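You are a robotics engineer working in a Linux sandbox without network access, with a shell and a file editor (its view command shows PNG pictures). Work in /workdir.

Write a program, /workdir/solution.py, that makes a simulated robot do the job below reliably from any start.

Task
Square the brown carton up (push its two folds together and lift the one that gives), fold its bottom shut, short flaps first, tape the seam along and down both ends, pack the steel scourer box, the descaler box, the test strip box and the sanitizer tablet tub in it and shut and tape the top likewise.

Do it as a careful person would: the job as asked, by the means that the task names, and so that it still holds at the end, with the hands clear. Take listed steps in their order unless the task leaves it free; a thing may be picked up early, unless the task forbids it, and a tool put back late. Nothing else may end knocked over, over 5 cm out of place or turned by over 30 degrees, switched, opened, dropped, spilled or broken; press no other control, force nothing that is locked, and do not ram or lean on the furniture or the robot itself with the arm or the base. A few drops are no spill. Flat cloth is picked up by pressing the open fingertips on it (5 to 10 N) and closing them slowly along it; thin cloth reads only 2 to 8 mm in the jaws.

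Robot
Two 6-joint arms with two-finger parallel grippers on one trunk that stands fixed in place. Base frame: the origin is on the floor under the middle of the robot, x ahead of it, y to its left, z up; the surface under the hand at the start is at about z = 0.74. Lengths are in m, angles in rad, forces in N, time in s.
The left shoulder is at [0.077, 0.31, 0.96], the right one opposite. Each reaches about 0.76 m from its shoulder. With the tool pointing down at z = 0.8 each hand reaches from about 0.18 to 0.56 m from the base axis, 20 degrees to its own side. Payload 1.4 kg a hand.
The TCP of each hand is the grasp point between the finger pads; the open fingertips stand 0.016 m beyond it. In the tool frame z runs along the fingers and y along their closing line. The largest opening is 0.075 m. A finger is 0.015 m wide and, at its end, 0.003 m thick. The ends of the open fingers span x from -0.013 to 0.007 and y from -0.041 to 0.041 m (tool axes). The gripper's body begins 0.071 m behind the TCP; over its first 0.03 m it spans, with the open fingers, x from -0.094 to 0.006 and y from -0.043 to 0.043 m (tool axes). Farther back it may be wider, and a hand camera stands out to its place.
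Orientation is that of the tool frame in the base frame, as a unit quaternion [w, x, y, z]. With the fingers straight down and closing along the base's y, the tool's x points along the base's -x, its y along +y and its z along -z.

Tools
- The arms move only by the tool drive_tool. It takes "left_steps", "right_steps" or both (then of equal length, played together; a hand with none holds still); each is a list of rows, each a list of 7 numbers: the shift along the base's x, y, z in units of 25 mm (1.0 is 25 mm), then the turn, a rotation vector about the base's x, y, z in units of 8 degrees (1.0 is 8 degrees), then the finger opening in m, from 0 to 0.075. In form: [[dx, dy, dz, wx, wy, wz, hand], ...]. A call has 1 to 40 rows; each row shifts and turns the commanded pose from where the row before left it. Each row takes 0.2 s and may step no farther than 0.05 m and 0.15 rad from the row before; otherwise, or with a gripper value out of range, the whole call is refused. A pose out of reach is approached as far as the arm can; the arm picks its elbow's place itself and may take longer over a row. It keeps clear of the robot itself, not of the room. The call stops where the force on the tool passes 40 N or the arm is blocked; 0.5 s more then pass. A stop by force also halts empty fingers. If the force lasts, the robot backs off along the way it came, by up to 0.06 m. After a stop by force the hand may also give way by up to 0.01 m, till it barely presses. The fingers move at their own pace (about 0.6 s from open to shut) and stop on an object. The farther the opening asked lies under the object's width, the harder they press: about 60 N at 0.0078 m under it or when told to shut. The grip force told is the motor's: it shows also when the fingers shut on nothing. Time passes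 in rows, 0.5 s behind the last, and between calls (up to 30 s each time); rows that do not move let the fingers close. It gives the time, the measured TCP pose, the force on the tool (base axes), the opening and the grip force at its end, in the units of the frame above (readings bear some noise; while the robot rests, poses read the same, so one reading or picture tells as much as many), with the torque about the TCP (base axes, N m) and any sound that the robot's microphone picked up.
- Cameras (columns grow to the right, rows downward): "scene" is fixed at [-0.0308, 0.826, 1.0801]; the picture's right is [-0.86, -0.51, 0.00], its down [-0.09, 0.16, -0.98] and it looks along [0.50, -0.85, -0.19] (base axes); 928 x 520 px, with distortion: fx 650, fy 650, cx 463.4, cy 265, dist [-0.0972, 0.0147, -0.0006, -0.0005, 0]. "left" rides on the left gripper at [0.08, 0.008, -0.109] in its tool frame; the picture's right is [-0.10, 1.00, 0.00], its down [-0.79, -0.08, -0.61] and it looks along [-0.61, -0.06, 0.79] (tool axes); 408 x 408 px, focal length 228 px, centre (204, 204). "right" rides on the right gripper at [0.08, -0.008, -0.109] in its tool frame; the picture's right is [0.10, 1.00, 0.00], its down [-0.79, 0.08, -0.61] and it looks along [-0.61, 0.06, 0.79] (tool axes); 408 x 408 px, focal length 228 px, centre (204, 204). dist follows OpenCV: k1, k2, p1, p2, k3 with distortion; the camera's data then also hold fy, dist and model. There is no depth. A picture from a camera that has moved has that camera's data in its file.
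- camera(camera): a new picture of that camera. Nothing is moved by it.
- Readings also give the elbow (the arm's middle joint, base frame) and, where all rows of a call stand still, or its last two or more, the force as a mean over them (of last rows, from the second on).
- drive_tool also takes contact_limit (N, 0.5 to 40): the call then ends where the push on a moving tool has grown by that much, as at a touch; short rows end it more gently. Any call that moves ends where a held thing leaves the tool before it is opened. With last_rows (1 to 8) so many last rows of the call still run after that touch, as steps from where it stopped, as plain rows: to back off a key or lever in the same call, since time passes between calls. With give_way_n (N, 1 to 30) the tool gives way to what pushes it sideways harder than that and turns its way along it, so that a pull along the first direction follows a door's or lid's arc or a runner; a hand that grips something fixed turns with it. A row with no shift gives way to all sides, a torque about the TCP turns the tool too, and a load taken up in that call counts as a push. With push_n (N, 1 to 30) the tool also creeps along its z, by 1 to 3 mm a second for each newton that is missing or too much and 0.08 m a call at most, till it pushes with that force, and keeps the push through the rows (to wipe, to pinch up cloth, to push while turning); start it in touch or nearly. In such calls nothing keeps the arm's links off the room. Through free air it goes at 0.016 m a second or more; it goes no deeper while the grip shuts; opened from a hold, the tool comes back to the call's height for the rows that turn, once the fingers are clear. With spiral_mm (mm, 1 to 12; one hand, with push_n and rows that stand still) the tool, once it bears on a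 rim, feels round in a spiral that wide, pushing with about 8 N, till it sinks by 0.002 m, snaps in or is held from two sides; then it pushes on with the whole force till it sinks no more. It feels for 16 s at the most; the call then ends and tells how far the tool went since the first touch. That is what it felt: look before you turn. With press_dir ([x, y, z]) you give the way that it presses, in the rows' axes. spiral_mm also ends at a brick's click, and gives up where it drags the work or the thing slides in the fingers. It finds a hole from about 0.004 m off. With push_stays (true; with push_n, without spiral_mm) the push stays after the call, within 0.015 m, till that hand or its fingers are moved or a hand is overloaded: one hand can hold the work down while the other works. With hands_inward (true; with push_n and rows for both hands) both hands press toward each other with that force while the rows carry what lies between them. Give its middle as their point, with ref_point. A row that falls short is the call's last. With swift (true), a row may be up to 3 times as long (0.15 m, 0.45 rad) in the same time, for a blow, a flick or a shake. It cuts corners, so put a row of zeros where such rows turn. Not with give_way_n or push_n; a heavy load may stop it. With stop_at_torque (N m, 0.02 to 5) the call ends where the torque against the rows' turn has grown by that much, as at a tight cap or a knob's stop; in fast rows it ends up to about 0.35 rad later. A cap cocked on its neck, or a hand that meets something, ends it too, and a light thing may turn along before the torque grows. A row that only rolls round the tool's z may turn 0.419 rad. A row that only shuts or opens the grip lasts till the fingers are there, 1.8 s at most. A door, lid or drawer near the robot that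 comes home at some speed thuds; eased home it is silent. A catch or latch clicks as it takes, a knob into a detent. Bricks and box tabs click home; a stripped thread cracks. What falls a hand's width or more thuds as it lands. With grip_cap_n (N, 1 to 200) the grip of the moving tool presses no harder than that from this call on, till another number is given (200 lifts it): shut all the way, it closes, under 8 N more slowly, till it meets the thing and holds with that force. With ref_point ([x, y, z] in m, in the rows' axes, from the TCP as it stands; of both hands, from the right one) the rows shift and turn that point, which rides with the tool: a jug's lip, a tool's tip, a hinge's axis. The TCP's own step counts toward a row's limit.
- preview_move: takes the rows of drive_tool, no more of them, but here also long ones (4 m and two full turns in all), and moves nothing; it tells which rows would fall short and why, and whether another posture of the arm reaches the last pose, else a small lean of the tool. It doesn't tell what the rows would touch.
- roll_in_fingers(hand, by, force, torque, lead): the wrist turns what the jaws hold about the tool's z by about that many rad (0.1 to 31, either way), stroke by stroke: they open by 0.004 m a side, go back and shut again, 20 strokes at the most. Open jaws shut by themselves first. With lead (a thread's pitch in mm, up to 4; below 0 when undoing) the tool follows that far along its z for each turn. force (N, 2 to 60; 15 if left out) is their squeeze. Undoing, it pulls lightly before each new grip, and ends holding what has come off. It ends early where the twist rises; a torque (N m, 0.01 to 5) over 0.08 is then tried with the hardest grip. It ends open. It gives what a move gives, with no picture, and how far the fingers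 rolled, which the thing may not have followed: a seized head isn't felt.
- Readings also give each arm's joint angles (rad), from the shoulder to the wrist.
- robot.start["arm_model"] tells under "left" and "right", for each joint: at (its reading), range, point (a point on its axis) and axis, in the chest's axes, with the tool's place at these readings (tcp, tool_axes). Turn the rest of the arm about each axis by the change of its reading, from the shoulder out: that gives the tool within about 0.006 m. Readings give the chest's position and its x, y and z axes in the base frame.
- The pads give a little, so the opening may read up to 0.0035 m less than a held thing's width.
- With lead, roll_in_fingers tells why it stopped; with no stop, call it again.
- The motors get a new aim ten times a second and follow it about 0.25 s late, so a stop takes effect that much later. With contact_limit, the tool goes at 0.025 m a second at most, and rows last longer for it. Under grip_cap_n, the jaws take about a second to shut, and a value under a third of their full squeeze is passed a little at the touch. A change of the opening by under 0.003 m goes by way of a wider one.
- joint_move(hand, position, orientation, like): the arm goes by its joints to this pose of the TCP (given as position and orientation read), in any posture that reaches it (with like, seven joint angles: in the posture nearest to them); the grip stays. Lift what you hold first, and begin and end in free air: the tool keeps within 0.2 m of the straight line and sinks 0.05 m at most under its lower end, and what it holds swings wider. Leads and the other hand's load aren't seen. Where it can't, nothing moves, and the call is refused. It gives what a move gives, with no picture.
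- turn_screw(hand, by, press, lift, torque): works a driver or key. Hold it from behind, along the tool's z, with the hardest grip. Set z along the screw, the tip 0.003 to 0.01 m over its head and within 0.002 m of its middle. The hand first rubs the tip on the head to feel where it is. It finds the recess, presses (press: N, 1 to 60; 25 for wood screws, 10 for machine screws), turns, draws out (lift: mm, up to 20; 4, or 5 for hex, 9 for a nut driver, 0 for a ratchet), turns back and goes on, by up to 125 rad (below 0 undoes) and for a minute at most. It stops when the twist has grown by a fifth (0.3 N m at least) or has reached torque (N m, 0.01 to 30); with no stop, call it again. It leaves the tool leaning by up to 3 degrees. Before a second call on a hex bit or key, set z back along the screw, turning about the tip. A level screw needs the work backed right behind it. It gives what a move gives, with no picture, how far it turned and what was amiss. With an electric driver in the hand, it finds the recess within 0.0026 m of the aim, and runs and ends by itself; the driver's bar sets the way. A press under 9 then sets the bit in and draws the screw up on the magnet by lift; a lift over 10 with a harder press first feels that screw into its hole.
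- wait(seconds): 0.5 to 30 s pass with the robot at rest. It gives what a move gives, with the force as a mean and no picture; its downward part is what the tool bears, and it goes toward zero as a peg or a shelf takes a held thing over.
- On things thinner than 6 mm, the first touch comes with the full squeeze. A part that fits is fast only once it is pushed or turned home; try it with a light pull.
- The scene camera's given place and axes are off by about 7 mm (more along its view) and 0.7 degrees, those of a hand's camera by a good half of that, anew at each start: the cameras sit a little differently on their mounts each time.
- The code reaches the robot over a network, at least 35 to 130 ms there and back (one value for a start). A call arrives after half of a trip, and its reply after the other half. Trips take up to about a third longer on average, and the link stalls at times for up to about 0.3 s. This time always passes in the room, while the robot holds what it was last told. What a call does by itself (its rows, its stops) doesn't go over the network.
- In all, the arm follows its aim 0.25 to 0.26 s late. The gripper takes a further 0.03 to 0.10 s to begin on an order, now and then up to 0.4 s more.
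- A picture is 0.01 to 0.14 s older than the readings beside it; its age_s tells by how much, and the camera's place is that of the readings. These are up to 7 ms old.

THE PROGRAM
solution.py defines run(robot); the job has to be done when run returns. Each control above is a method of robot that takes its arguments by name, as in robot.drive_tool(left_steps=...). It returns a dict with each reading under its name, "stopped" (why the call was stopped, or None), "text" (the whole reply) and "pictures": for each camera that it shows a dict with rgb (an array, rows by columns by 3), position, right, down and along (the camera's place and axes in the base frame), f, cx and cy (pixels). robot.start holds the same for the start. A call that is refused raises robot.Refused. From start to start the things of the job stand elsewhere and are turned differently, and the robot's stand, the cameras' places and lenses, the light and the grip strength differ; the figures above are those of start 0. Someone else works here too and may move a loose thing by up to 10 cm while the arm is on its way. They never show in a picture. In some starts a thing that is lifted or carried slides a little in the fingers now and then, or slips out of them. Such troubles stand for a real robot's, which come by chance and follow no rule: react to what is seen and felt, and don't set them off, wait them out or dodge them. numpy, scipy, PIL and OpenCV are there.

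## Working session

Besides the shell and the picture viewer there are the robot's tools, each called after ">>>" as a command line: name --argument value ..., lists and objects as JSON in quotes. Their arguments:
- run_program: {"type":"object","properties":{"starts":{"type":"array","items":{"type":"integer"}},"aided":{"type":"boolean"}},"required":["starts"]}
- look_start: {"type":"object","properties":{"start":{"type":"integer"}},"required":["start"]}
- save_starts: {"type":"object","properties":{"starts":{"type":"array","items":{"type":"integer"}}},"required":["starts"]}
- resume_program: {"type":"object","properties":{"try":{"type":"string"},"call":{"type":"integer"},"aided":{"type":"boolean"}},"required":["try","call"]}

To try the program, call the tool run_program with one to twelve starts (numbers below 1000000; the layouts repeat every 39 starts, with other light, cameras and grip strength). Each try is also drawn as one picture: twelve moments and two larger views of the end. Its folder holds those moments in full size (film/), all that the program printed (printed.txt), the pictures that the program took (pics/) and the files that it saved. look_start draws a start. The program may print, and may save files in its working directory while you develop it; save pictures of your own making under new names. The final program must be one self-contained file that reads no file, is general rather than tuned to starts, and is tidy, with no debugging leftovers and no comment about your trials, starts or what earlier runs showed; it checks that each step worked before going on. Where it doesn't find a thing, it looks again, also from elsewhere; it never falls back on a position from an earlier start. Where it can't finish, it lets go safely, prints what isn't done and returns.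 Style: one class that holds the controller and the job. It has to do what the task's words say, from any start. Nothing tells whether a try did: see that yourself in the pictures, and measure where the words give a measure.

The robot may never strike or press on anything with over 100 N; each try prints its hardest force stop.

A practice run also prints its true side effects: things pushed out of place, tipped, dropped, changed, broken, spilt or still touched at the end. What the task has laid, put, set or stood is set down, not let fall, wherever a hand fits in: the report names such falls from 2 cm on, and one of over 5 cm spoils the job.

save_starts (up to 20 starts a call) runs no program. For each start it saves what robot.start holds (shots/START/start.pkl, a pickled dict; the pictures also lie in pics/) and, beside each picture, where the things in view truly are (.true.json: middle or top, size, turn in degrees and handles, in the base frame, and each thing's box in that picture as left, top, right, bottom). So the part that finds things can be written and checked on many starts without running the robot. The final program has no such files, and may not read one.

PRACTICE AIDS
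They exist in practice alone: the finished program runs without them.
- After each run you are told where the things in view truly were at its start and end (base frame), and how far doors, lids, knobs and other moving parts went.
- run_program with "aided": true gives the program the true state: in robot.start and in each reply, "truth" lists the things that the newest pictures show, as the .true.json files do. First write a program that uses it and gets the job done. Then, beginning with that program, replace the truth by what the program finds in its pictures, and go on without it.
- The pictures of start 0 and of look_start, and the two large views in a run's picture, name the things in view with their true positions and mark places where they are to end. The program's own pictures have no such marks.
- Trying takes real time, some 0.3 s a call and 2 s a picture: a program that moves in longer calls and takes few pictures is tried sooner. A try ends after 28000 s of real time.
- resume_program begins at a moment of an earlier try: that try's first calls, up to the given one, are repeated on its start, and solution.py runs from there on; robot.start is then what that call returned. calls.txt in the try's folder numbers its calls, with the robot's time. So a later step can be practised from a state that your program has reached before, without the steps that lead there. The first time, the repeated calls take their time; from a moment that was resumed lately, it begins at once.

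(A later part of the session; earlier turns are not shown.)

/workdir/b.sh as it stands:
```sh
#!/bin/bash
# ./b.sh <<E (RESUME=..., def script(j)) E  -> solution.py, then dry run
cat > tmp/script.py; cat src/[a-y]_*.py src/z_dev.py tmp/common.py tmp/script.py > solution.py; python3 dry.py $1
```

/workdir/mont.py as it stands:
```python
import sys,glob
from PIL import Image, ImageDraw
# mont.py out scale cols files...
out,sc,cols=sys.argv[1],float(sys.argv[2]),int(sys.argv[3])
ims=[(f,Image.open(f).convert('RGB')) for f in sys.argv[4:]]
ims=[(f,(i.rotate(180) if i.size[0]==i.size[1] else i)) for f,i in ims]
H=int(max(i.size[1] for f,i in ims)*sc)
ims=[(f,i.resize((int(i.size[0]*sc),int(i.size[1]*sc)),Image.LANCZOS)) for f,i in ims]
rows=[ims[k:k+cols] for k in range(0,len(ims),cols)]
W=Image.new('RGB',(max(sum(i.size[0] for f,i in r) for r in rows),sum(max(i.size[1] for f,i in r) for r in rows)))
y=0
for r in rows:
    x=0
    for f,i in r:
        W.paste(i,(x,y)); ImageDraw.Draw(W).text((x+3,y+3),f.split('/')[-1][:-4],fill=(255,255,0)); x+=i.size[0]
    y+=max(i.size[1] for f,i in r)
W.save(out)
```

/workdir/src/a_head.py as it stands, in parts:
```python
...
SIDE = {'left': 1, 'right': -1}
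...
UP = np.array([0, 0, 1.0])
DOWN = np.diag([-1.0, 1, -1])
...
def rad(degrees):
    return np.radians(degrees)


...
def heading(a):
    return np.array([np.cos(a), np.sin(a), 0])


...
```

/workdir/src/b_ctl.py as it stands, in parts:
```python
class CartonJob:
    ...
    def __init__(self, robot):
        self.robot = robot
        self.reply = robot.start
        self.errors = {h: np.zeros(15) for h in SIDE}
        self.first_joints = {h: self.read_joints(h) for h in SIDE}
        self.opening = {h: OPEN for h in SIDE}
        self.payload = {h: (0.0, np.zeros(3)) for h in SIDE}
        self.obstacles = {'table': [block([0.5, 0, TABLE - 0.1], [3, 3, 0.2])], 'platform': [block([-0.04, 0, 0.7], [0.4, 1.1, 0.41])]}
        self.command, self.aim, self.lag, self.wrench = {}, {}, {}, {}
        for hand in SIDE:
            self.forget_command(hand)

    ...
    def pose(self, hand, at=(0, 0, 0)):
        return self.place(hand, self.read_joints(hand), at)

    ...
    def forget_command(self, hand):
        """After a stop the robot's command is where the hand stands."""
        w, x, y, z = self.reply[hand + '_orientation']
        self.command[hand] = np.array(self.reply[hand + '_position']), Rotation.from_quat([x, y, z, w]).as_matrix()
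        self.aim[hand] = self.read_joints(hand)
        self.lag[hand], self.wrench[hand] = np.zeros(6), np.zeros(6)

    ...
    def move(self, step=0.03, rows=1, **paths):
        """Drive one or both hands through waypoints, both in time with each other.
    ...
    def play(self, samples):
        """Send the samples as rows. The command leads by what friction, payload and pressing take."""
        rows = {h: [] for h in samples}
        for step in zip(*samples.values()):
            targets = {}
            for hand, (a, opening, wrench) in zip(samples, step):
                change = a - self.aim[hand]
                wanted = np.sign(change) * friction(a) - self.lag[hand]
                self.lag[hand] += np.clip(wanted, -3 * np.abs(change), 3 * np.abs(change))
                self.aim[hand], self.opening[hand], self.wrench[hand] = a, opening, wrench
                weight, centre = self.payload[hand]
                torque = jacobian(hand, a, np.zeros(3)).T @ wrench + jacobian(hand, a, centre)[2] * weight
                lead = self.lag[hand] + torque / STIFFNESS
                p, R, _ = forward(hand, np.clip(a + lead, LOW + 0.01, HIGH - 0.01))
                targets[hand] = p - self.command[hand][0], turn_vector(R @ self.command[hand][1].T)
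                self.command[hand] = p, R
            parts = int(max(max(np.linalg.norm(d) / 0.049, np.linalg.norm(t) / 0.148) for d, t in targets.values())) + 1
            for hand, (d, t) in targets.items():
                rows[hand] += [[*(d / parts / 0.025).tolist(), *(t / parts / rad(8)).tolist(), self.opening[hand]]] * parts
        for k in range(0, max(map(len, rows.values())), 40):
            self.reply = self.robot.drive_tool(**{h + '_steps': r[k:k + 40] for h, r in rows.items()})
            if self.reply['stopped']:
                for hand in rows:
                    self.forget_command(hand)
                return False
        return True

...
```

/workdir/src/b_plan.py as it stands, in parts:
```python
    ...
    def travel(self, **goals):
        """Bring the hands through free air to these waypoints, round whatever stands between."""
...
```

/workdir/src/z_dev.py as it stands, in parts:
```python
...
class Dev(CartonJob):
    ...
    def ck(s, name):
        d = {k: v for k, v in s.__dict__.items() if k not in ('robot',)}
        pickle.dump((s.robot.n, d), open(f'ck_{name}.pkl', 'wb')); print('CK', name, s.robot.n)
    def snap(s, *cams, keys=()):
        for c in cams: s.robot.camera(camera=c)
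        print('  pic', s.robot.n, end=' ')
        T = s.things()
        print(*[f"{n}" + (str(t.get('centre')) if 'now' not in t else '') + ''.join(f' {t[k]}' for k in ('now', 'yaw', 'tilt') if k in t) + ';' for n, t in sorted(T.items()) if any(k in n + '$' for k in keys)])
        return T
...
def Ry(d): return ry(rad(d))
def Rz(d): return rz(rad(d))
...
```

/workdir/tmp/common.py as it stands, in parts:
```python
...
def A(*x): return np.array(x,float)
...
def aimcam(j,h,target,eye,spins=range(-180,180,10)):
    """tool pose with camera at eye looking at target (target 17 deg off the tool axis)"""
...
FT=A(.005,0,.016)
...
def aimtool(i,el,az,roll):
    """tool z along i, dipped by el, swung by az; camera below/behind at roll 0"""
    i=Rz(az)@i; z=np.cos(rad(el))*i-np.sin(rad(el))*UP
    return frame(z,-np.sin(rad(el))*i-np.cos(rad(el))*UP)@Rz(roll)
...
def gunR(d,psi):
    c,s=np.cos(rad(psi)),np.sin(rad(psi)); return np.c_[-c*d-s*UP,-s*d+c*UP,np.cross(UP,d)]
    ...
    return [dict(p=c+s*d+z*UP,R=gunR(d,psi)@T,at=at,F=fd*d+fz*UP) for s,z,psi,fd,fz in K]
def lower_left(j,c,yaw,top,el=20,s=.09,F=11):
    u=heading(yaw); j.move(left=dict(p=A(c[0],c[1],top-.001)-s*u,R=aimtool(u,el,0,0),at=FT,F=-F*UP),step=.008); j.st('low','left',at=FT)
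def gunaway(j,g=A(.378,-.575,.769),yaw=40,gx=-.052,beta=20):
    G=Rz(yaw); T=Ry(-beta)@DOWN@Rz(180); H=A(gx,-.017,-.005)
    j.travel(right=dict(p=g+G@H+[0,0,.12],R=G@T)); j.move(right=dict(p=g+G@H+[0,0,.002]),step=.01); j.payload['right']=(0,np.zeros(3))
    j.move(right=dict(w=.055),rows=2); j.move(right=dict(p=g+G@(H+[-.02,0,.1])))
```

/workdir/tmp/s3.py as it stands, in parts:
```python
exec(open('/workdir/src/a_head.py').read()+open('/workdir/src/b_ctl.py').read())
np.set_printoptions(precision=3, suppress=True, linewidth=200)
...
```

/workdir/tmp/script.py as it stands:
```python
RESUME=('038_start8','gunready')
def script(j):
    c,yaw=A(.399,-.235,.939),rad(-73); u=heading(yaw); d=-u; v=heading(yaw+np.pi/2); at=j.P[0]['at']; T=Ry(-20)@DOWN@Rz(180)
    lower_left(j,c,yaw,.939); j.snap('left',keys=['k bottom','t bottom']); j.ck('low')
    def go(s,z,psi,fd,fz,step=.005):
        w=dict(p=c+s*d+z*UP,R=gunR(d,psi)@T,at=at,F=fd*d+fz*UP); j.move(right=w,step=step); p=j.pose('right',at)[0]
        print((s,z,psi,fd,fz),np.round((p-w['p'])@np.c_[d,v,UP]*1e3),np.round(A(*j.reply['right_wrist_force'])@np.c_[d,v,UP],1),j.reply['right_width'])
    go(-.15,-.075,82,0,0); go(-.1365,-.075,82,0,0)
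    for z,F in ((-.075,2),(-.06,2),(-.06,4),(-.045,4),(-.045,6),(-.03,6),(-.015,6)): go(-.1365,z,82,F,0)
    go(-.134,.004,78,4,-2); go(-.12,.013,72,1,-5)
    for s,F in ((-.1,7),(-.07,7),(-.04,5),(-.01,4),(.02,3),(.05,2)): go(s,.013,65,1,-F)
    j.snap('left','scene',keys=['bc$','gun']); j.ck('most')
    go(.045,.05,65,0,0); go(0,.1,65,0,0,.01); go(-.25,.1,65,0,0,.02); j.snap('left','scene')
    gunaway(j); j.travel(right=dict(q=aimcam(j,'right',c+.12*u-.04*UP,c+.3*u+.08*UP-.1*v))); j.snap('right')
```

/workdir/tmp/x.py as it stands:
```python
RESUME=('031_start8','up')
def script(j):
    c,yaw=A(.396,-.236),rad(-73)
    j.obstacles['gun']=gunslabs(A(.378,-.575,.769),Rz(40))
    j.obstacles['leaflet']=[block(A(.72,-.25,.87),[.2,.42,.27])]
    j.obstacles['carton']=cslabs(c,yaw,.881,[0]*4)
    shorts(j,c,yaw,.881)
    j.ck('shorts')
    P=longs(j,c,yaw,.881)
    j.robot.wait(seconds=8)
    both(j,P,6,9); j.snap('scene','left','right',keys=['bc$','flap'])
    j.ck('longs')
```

```bash
cd /workdir && python3 - <<'E'
s=open('src/b_ctl.py').read()
s=s.replace("""                for hand in rows:
                    self.forget_command(hand)""","""                for hand in SIDE:
                    self.forget_command(hand)""")
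open('src/b_ctl.py','w').write(s)
E
sed -i 's/def lower_left(j,c,yaw,top,el=20,s=.09,F=11)/def lower_left(j,c,yaw,top,el=32,s=.09,F=9)/' tmp/common.py; cp tmp/script.py tmp/x.py; sed -i 's/(-.01,4),(.02,3),(.05,2))/(-.01,4),(.015,3))/; s/go(.045,.05,65,0,0)/go(.01,.05,65,0,0)/' tmp/x.py; ./b.sh < tmp/x.py | tail -1
```

```text
dry ok 25 calls 48 s {'left': (np.float64(1.21), 119, array([-50.,  24.,  98.,   2., -18.,  13.])), 'right': (np.float64(0.04), 143, array([-54.,  28., 105.,  86.,  51., 115.]))}
```

>>> resume_program --try "038_start8" --call 119 --aided true

```text
start 8: the program ran to its end; ended at 302 s after 31 calls; force stops 0; side effects: carton back bottom is still touched; carton front bottom is still touched; picture: runs/041_start8/film.png
truly, at the start (base frame, m): brown carton middle [0.39, -0.165, 0.742], turned -90.0 degrees; steel scourer box middle [0.263, 0.018, 0.762], turned 106.0 degrees; brown carton inside top [0.34, -0.165, 0.828], turned -90.0 degrees; descaler box middle [0.454, 0.034, 0.758], turned -130.0 degrees; test strip box middle [0.321, 0.119, 0.753], turned -21.0 degrees; sanitizer tablet tub middle [0.557, 0.027, 0.762], turned -147.0 degrees; brown carton front bottom flap middle [0.291, -0.165, 0.742], turned to 0.0 degrees (shut 90.0, open 0.0); brown carton left bottom flap middle [0.295, -0.13, 0.749], turned to 0.0 degrees (shut 90.0, open 0.0); brown carton back bottom flap middle [0.291, -0.335, 0.752], turned to 0.0 degrees (shut 90.0, open 0.0); brown carton left wall middle [0.39, -0.13, 0.749], turned to 2.0 degrees (shut 90.0, open 0.0); brown carton back wall middle [0.39, -0.335, 0.752], turned to 178.0 degrees (shut 90.0, open 0.0); brown carton front top flap middle [0.489, -0.165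, 0.742], turned to 0.0 degrees (shut 90.0, open 0.0); brown carton left top flap middle [0.485, -0.13, 0.749], turned to 0.0 degrees (shut 90.0, open 0.0); brown carton back top flap middle [0.489, -0.335, 0.752], turned to 0.0 degrees (shut 90.0, open 0.0); blue tea towel middle [0.382, 0.302, 0.764], its own corners [[0.32, 0.398, 0.742], [0.338, 0.267, 0.741], [0.362, 0.2, 0.742], [0.518, 0.381, 0.742]], 27% lying open; red tape gun middle [0.399, -0.54, 0.769], turned 0.0 degrees
truly, at the end (base frame, m): brown carton middle [0.286, -0.147, 0.881], turned -74.0 degrees; steel scourer box middle [0.262, 0.024, 0.762], turned 104.0 degrees; brown carton inside top [0.369, -0.123, 0.931], turned -74.0 degrees; descaler box middle [0.456, 0.039, 0.758], turned -132.0 degrees; sanitizer tablet tub middle [0.557, 0.027, 0.762], turned -147.0 degrees; brown carton front bottom flap middle [0.327, -0.135, 0.937], turned to 90.1 degrees (shut 90.0, open 0.0); brown carton back bottom flap middle [0.413, -0.117, 0.937], turned to 90.3 degrees (shut 90.0, open 0.0); brown carton right bottom flap middle [0.393, -0.201, 0.931], turned to 92.7 degrees (shut 90.0, open 0.0); brown carton left bottom flap middle [0.347, -0.05, 0.928], turned to 97.1 degrees (shut 90.0, open 0.0); brown carton back wall middle [0.454, -0.105, 0.881], turned to 92.3 degrees (shut 90.0, open 0.0); brown carton right wall middle [0.404, -0.243, 0.881], turned to 87.7 degrees (shut 90.0, open 0.0); brown carton left wall middle [0.336, -0.009, 0.881], turned to 87.7 degrees (shut 90.0, open 0.0); brown carton front top flap middle [0.286, -0.147, 0.783], turned to 0.5 degrees (shut 90.0, open 0.0); brown carton back top flap middle [0.454, -0.105, 0.783], turned to 0.6 degrees (shut 90.0, open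 0.0); brown carton right top flap middle [0.404, -0.243, 0.787], turned to 0.0 degrees (shut 90.0, open 0.0); brown carton left top flap middle [0.336, -0.009, 0.787], turned to 0.1 degrees (shut 90.0, open 0.0)
truly, parts that move: brown carton front bottom flap turns from 90 (shut) to 0 (open) degrees: 0 at the start, 0 to 90.4 on the way, 90.1 at the end; brown carton left bottom flap turns from 90 (shut) to 0 (open) degrees: 0 at the start, 0 to 97.2 on the way, 97.1 at the end; brown carton back bottom flap turns from 90 (shut) to 0 (open) degrees: 0 at the start, 0 to 90.3 on the way, 90.3 at the end; brown carton left wall turns from 90 (shut) to 0 (open) degrees: 2 at the start, 2 to 87.7 on the way, 87.7 at the end; brown carton back wall turns from 90 (shut) to 0 (open) degrees: 178 at the start, 92.3 to 178 on the way, 92.3 at the end; brown carton front top flap turns from 90 (shut) to 0 (open) degrees: 0 at the start, 0 to 0.5 on the way, 0.5 at the end; brown carton left top flap turns from 90 (shut) to 0 (open) degrees: 0 at the start, 0 to 0.1 on the way, 0.1 at the end; brown carton back top flap turns from 90 (shut) to 0 (open) degrees: 0 at the start, 0 to 0.6 on the way, 0.6 at the end
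low l 120 [ 0.368 -0.149  0.936] e [-5  0 -2] [ 0.6  0.9 -0.1] F [2.1, -1.3, 8.8] w 0.0398
  pic 121 bc back bottom flap 90.3; bc front bottom flap 90.4; bc left bottom flap 97.2; bc right bottom flap 92.7;
CK low 121
(-0.15, -0.075, 82, 0, 0) [-2.  3.  3.] [-4.1  1.  -2.2] 0.0218
(-0.1365, -0.075, 82, 0, 0) [-5.  3.  3.] [-4.1  1.9 -2.4] 0.0218
(-0.1365, -0.075, 82, 2, 0) [-2.  3.  2.] [-4.5  2.  -3.4] 0.0218
(-0.1365, -0.06, 82, 2, 0) [-2.  1. -3.] [-3.   0.5 -7.6] 0.0218
(-0.1365, -0.06, 82, 4, 0) [-0.  1. -2.] [-3.7  0.9 -7.2] 0.0218
(-0.1365, -0.045, 82, 4, 0) [ 4. -2. -6.] [-3.7  0.1 -6.9] 0.0218
(-0.1365, -0.045, 82, 6, 0) [24. -6. -9.] [-3.   1.  -5.7] 0.0218
(-0.1365, -0.03, 82, 6, 0) [ 30.  -7. -10.] [-2.1 -1.2 -6.6] 0.0218
(-0.1365, -0.015, 82, 6, 0) [31. -7. -9.] [-1.2 -2.6 -8.7] 0.0218
(-0.134, 0.004, 78, 4, -2) [ 26. -10. -20.] [-3.6  0.2 -7.2] 0.0218
(-0.12, 0.013, 72, 1, -5) [ 13. -27. -31.] [-3.7  1.9 -1.8] 0.0218
(-0.1, 0.013, 65, 1, -7) [ -4. -41. -37.] [-4.3  1.9 -0.6] 0.0218
(-0.07, 0.013, 65, 1, -7) [ -8. -41. -37.] [-4.7  3.3 -1.5] 0.0218
(-0.04, 0.013, 65, 1, -5) [-16. -40. -34.] [-3.8  1.6 -4.2] 0.0218
(-0.01, 0.013, 65, 1, -4) [-23. -36. -26.] [-5.5 -0.6 -7.4] 0.0218
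(0.015, 0.013, 65, 1, -3) [-32. -33. -19.] [-6.  -1.4 -7.6] 0.0218
  pic 139 bc[0.286, -0.147, 0.881] -74.0 90; red tape gun[0.377, -0.234, 1.078] -87.0 83;
CK most 139
(0.01, 0.05, 65, 0, 0) [3. 4. 1.] [ 0.  -2.1 -8.4] 0.0218
(0, 0.1, 65, 0, 0) [2. 6. 3.] [ 0.  -1.1 -7.3] 0.0218
(-0.25, 0.1, 65, 0, 0) [-3.  4. -0.] [ 2.5 -1.5 -7.7] 0.0218
  pic 144 
  plan [0. 0. 0. 0. 0. 0. 0. 0. 0. 0. 0. 0.] 0.0
  plan [-0.   -0.    0.   -0.07 -0.   -0.04  0.    0.   -0.    0.13  0.    0.08] 0.8
  pic 150
```

```bash
cd /workdir && python3 mont.py tmp/a.png 1 3 $(ls runs/041_start8/pics/*.png | tail -6 | grep -v scene) $(ls runs/041_start8/pics/*scene.png | tail -2)
```

```text
(no output)
```

View /workdir/tmp/a.png

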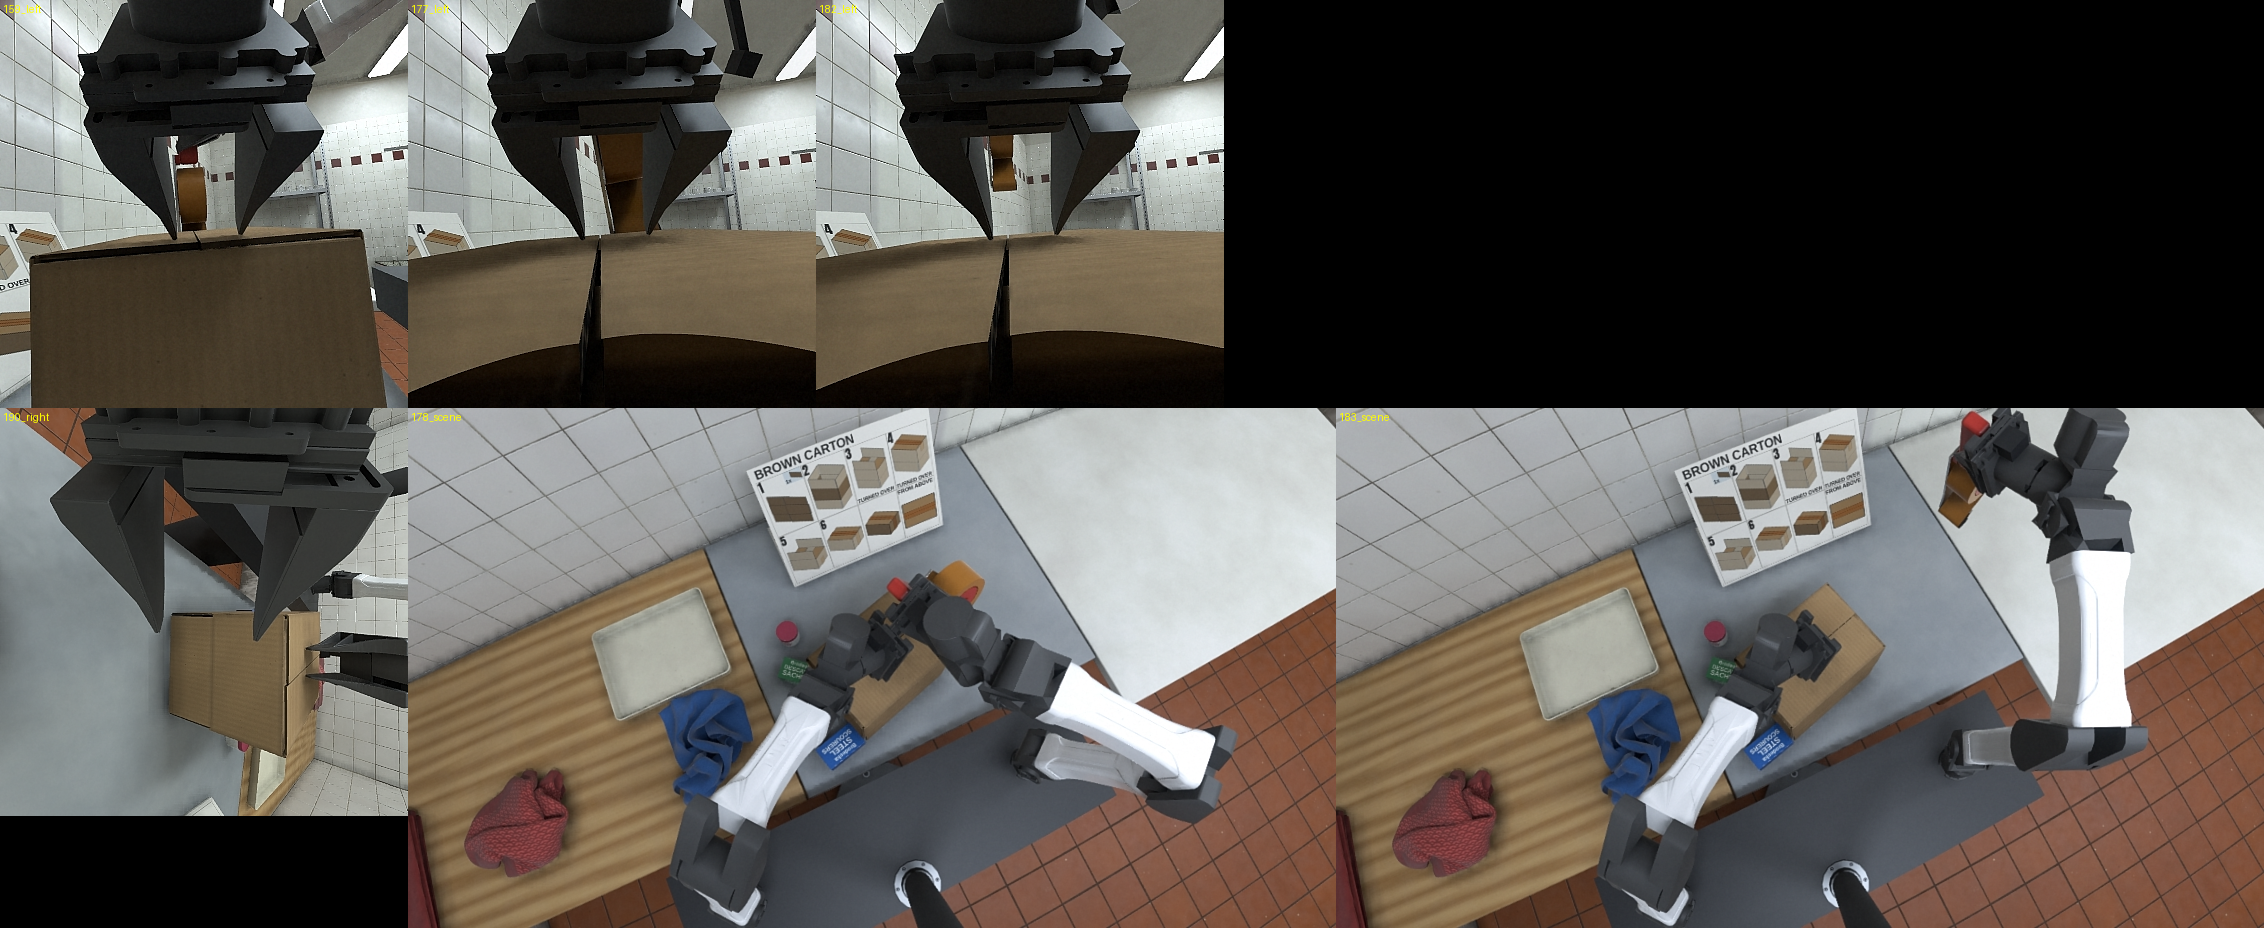

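```bash
cd /workdir; ./b.sh <<'E' | tail -1
RESUME=('041_start8','low')
def script(j):
    c,yaw=A(.399,-.235,.939),rad(-73); u=heading(yaw); d=-u; v=heading(yaw+np.pi/2); at=j.P[0]['at']; T=Ry(-20)@DOWN@Rz(180)
    def go(s,z,psi,fd,fz,step=.005):
        w=dict(p=c+s*d+z*UP,R=gunR(d,psi)@T,at=at,F=fd*d+fz*UP); j.move(right=w,step=step); p=j.pose('right',at)[0]
        print(j.robot.n,(s,z,psi,fd,fz),np.round((p-w['p'])@np.c_[d,v,UP]*1e3),np.round(A(*j.reply['right_wrist_force'])@np.c_[d,v,UP],1),j.reply['right_width'])
    go(-.16,.04,70,0,0,.02); go(-.115,.03,62,0,0,.01); go(-.115,.013,62,0,-1)
    for k,F in enumerate((2,3,4.5,6,8,10)):
        go(-.115+.02*k,.013,62,0,-F); go(-.095+.02*k,.013,62,0,-F)
    j.snap('left',keys=['bc$','gun'])
    go(.005,.013,62,0,0); go(.005,.05,65,0,0); go(0,.1,65,0,0,.01); go(-.2,.08,80,0,0,.02); j.snap('scene',keys=['bc$','gun'])
    R=aimtool(u,25,0,0)
    j.move(left=[dict(F=[0,0,0],at=FT),dict(p=c+.1*d+.04*UP,at=FT),dict(p=c+.15*d+.02*UP,at=FT),dict(p=c+.14*d-.045*UP,R=R,w=.06,at=FT),dict(p=c+.124*d-.045*UP,at=FT)],step=.015)
    j.snap('left',keys=['bc$','k bottom','t bottom']); j.ck('back')
    go(-.16,-.08,86,0,0,.02); go(-.1365,-.08,86,0,0)
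    for k,F in enumerate((3,5,7,9)):
        j.move(left=dict(F=(F-1)*u,at=FT),right=dict(F=F*d,at=at)); go(-.1365,-.065+.015*k,86,F,0)
    j.move(left=dict(F=0*u,at=FT),right=dict(F=0*d,at=at)); go(-.2,-.02,86,0,0); j.snap('scene',keys=['bc$','gun'])
    gunaway(j); j.travel(right=dict(q=aimcam(j,'right',c+.12*u-.04*UP,c+.3*u+.08*UP-.1*v))); j.snap('right')
E
```

```text
dry ok 37 calls 62 s {'left': (np.float64(0.97), 140, array([-48.,  22., 119., -24., -22.,  12.])), 'right': (np.float64(0.04), 157, array([-54.,  28., 105.,  86.,  51., 115.]))}
```

>>> resume_program --try "041_start8" --call 121 --aided true

```text
start 8: the program ran to its end; ended at 320 s after 42 calls; force stops 0; side effects: carton left is still touched; picture: runs/042_start8/film.png
truly, at the start (base frame, m): brown carton middle [0.39, -0.165, 0.742], turned -90.0 degrees; steel scourer box middle [0.263, 0.018, 0.762], turned 106.0 degrees; brown carton inside top [0.34, -0.165, 0.828], turned -90.0 degrees; descaler box middle [0.454, 0.034, 0.758], turned -130.0 degrees; test strip box middle [0.321, 0.119, 0.753], turned -21.0 degrees; sanitizer tablet tub middle [0.557, 0.027, 0.762], turned -147.0 degrees; brown carton front bottom flap middle [0.291, -0.165, 0.742], turned to 0.0 degrees (shut 90.0, open 0.0); brown carton left bottom flap middle [0.295, -0.13, 0.749], turned to 0.0 degrees (shut 90.0, open 0.0); brown carton back bottom flap middle [0.291, -0.335, 0.752], turned to 0.0 degrees (shut 90.0, open 0.0); brown carton left wall middle [0.39, -0.13, 0.749], turned to 2.0 degrees (shut 90.0, open 0.0); brown carton back wall middle [0.39, -0.335, 0.752], turned to 178.0 degrees (shut 90.0, open 0.0); brown carton front top flap middle [0.489, -0.165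, 0.742], turned to 0.0 degrees (shut 90.0, open 0.0); brown carton left top flap middle [0.485, -0.13, 0.749], turned to 0.0 degrees (shut 90.0, open 0.0); brown carton back top flap middle [0.489, -0.335, 0.752], turned to 0.0 degrees (shut 90.0, open 0.0); blue tea towel middle [0.382, 0.302, 0.764], its own corners [[0.32, 0.398, 0.742], [0.338, 0.267, 0.741], [0.362, 0.2, 0.742], [0.518, 0.381, 0.742]], 27% lying open; red tape gun middle [0.399, -0.54, 0.769], turned 0.0 degrees
truly, at the end (base frame, m): brown carton middle [0.32, -0.264, 0.881], turned -71.0 degrees; steel scourer box middle [0.263, 0.018, 0.762], turned 106.0 degrees; brown carton inside top [0.402, -0.235, 0.931], turned -71.0 degrees; descaler box middle [0.454, 0.034, 0.758], turned -130.0 degrees; sanitizer tablet tub middle [0.557, 0.027, 0.762], turned -147.0 degrees; brown carton left wall middle [0.363, -0.123, 0.881], turned to 87.7 degrees (shut 90.0, open 0.0); brown carton left bottom flap middle [0.376, -0.164, 0.928], turned to 97.1 degrees (shut 90.0, open 0.0); brown carton left top flap middle [0.363, -0.123, 0.787], turned to -0.0 degrees (shut 90.0, open 0.0); brown carton right wall middle [0.444, -0.353, 0.881], turned to 87.7 degrees (shut 90.0, open 0.0); brown carton right bottom flap middle [0.431, -0.312, 0.931], turned to 92.6 degrees (shut 90.0, open 0.0); brown carton front bottom flap middle [0.361, -0.249, 0.937], turned to 90.1 degrees (shut 90.0, open 0.0); brown carton back bottom flap middle [0.446, -0.227, 0.937], turned to 90.1 degrees (shut 90.0, open 0.0); brown carton back wall middle [0.486, -0.213, 0.881], turned to 92.3 degrees (shut 90.0, open 0.0); brown carton right top flap middle [0.443, -0.353, 0.787], turned to 0.0 degrees (shut 90.0, open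 0.0); brown carton front top flap middle [0.321, -0.264, 0.783], turned to 0.5 degrees (shut 90.0, open 0.0); brown carton back top flap middle [0.486, -0.213, 0.783], turned to 0.6 degrees (shut 90.0, open 0.0)
truly, parts that move: brown carton front bottom flap turns from 90 (shut) to 0 (open) degrees: 0 at the start, 0 to 90.4 on the way, 90.1 at the end; brown carton left bottom flap turns from 90 (shut) to 0 (open) degrees: 0 at the start, 0 to 97.2 on the way, 97.1 at the end; brown carton back bottom flap turns from 90 (shut) to 0 (open) degrees: 0 at the start, 0 to 90.3 on the way, 90.1 at the end; brown carton left wall turns from 90 (shut) to 0 (open) degrees: 2 at the start, 2 to 87.7 on the way, 87.7 at the end; brown carton back wall turns from 90 (shut) to 0 (open) degrees: 178 at the start, 92.3 to 178 on the way, 92.3 at the end; brown carton front top flap turns from 90 (shut) to 0 (open) degrees: 0 at the start, 0 to 0.5 on the way, 0.5 at the end; brown carton left top flap turns from 90 (shut) to 0 (open) degrees: 0 at the start, 0 to 0 on the way, -0 at the end; brown carton back top flap turns from 90 (shut) to 0 (open) degrees: 0 at the start, 0 to 0.6 on the way, 0.6 at the end
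5  1.2 -1. ] 0.0218
124 (-0.115, 0.013, 62, 0, -1) [-3. -2.  1.] [-1.2  1.8 -0.7] 0.0218
125 (-0.115, 0.013, 62, 0, -2) [-2. -1. -0.] [-0.2  1.8  0.3] 0.0218
126 (-0.095, 0.013, 62, 0, -2) [-3.  1.  0.] [-1.8  2.7 -0.4] 0.0218
127 (-0.095, 0.013, 62, 0, -3) [-2.  1.  0.] [-0.8  2.9  0.8] 0.0218
128 (-0.075, 0.013, 62, 0, -3) [-5.  1. -1.] [-1.9  1.6 -1.9] 0.0218
129 (-0.07500000000000001, 0.013, 62, 0, -4.5) [-3.  0. -1.] [-1.6  1.1  0.6] 0.0218
  >> 130 None ['heard: rip']
130 (-0.055, 0.013, 62, 0, -4.5) [-5. -1. -1.] [-1.9 -0.2  0.1] 0.0218
131 (-0.05500000000000001, 0.013, 62, 0, -6) [-4. -1. -2.] [-0.6  1.1 -0.1] 0.0218
  >> 132 None ['heard: rip']
132 (-0.035, 0.013, 62, 0, -6) [-6. -4. -2.] [-1.5 -2.  -2.2] 0.0218
133 (-0.035, 0.013, 62, 0, -8) [-6. -5. -3.] [-1.5 -1.1  0.6] 0.0218
  >> 134 None ['heard: rip']
134 (-0.015, 0.013, 62, 0, -8) [-10.  -5.  -3.] [-2.9 -1.3 -0.4] 0.0218
135 (-0.015, 0.013, 62, 0, -10) [-9. -6. -3.] [-2.7 -0.6  3.1] 0.0218
  >> 136 None ['heard: rip']
136 (0.0050000000000000044, 0.013, 62, 0, -10) [-15.  -7.  -4.] [-2.3 -0.9  1.9] 0.0218
  pic 137 bc[0.315, -0.26, 0.881] -73.0 90; red tape gun[0.389, -0.222, 1.098] -77.0 88;
138 (0.005, 0.013, 62, 0, 0) [-12.  -4.   0.] [-1.5  0.2 -5. ] 0.0218
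139 (0.005, 0.05, 65, 0, 0) [3. 4. 3.] [-0. -3. -8.] 0.0218
  >> 140 None ['heard: snap']
140 (0, 0.1, 65, 0, 0) [2. 7. 2.] [ 0.3 -1.8 -8.3] 0.0218
141 (-0.2, 0.08, 80, 0, 0) [-6.  2. -0.] [ 2.7 -1.7 -9. ] 0.0218
  pic 142 bc[0.315, -0.26, 0.881] -73.0 90; red tape gun[0.464, -0.451, 1.165] -74.0 90;
  pic 144 bc[0.315, -0.26, 0.881] -73.0 90; bc back bottom flap 90.3; bc front bottom flap 90.4; bc left bottom flap 97.2; bc right bottom flap 92.7;
CK back 144
145 (-0.16, -0.08, 86, 0, 0) [ 2. -3. -1.] [-3.5  1.  -2. ] 0.0218
146 (-0.1365, -0.08, 86, 0, 0) [-4.  2.  3.] [-3.3  1.  -2.3] 0.0218
148 (-0.1365, -0.065, 86, 3, 0) [ 0.  2. -4.] [-3.3  1.1 -7.3] 0.0218
  >> 150 None ['heard: rip']
150 (-0.1365, -0.05, 86, 5, 0) [ 1.  2. -5.] [-5.   1.3 -7.3] 0.0218
152 (-0.1365, -0.035, 86, 7, 0) [ 4.  0. -5.] [-6.6 -1.4 -7.3] 0.0218
154 (-0.1365, -0.020000000000000004, 86, 9, 0) [ 8. -2. -6.] [-6.4 -0.9 -8. ] 0.0218
156 (-0.2, -0.02, 86, 0, 0) [-2.  4.  1.] [ 4.6 -1.4 -7.6] 0.0218
  pic 157 bc[0.32, -0.262, 0.881] -71.0 90; red tape gun[0.469, -0.462, 1.063] -64.0 91;
  plan [0. 0. 0. 0. 0. 0. 0. 0. 0. 0. 0. 0.] 0.0
  >> 158 None ['heard: snap']
  plan [-0.   -0.    0.   -0.07 -0.   -0.04  0.    0.   -0.    0.13  0.    0.08] 0.8
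  pic 163
```

```bash
cd /workdir && ls runs | tail -8 && ls runs/042_start8 runs/042_start8/pics
```

```text
035_start8
036_start8
037_start8
038_start8
039_start8
040_start8
041_start8
042_start8
runs/042_start8:
calls.txt
ck_back.pkl
film
film.png
pics
printed.txt
solution.py

runs/042_start8/pics:
159_left.json
159_left.png
176_left.json
176_left.png
182_scene.json
182_scene.png
184_left.json
184_left.png
198_scene.json
198_scene.png
205_right.json
205_right.png
```

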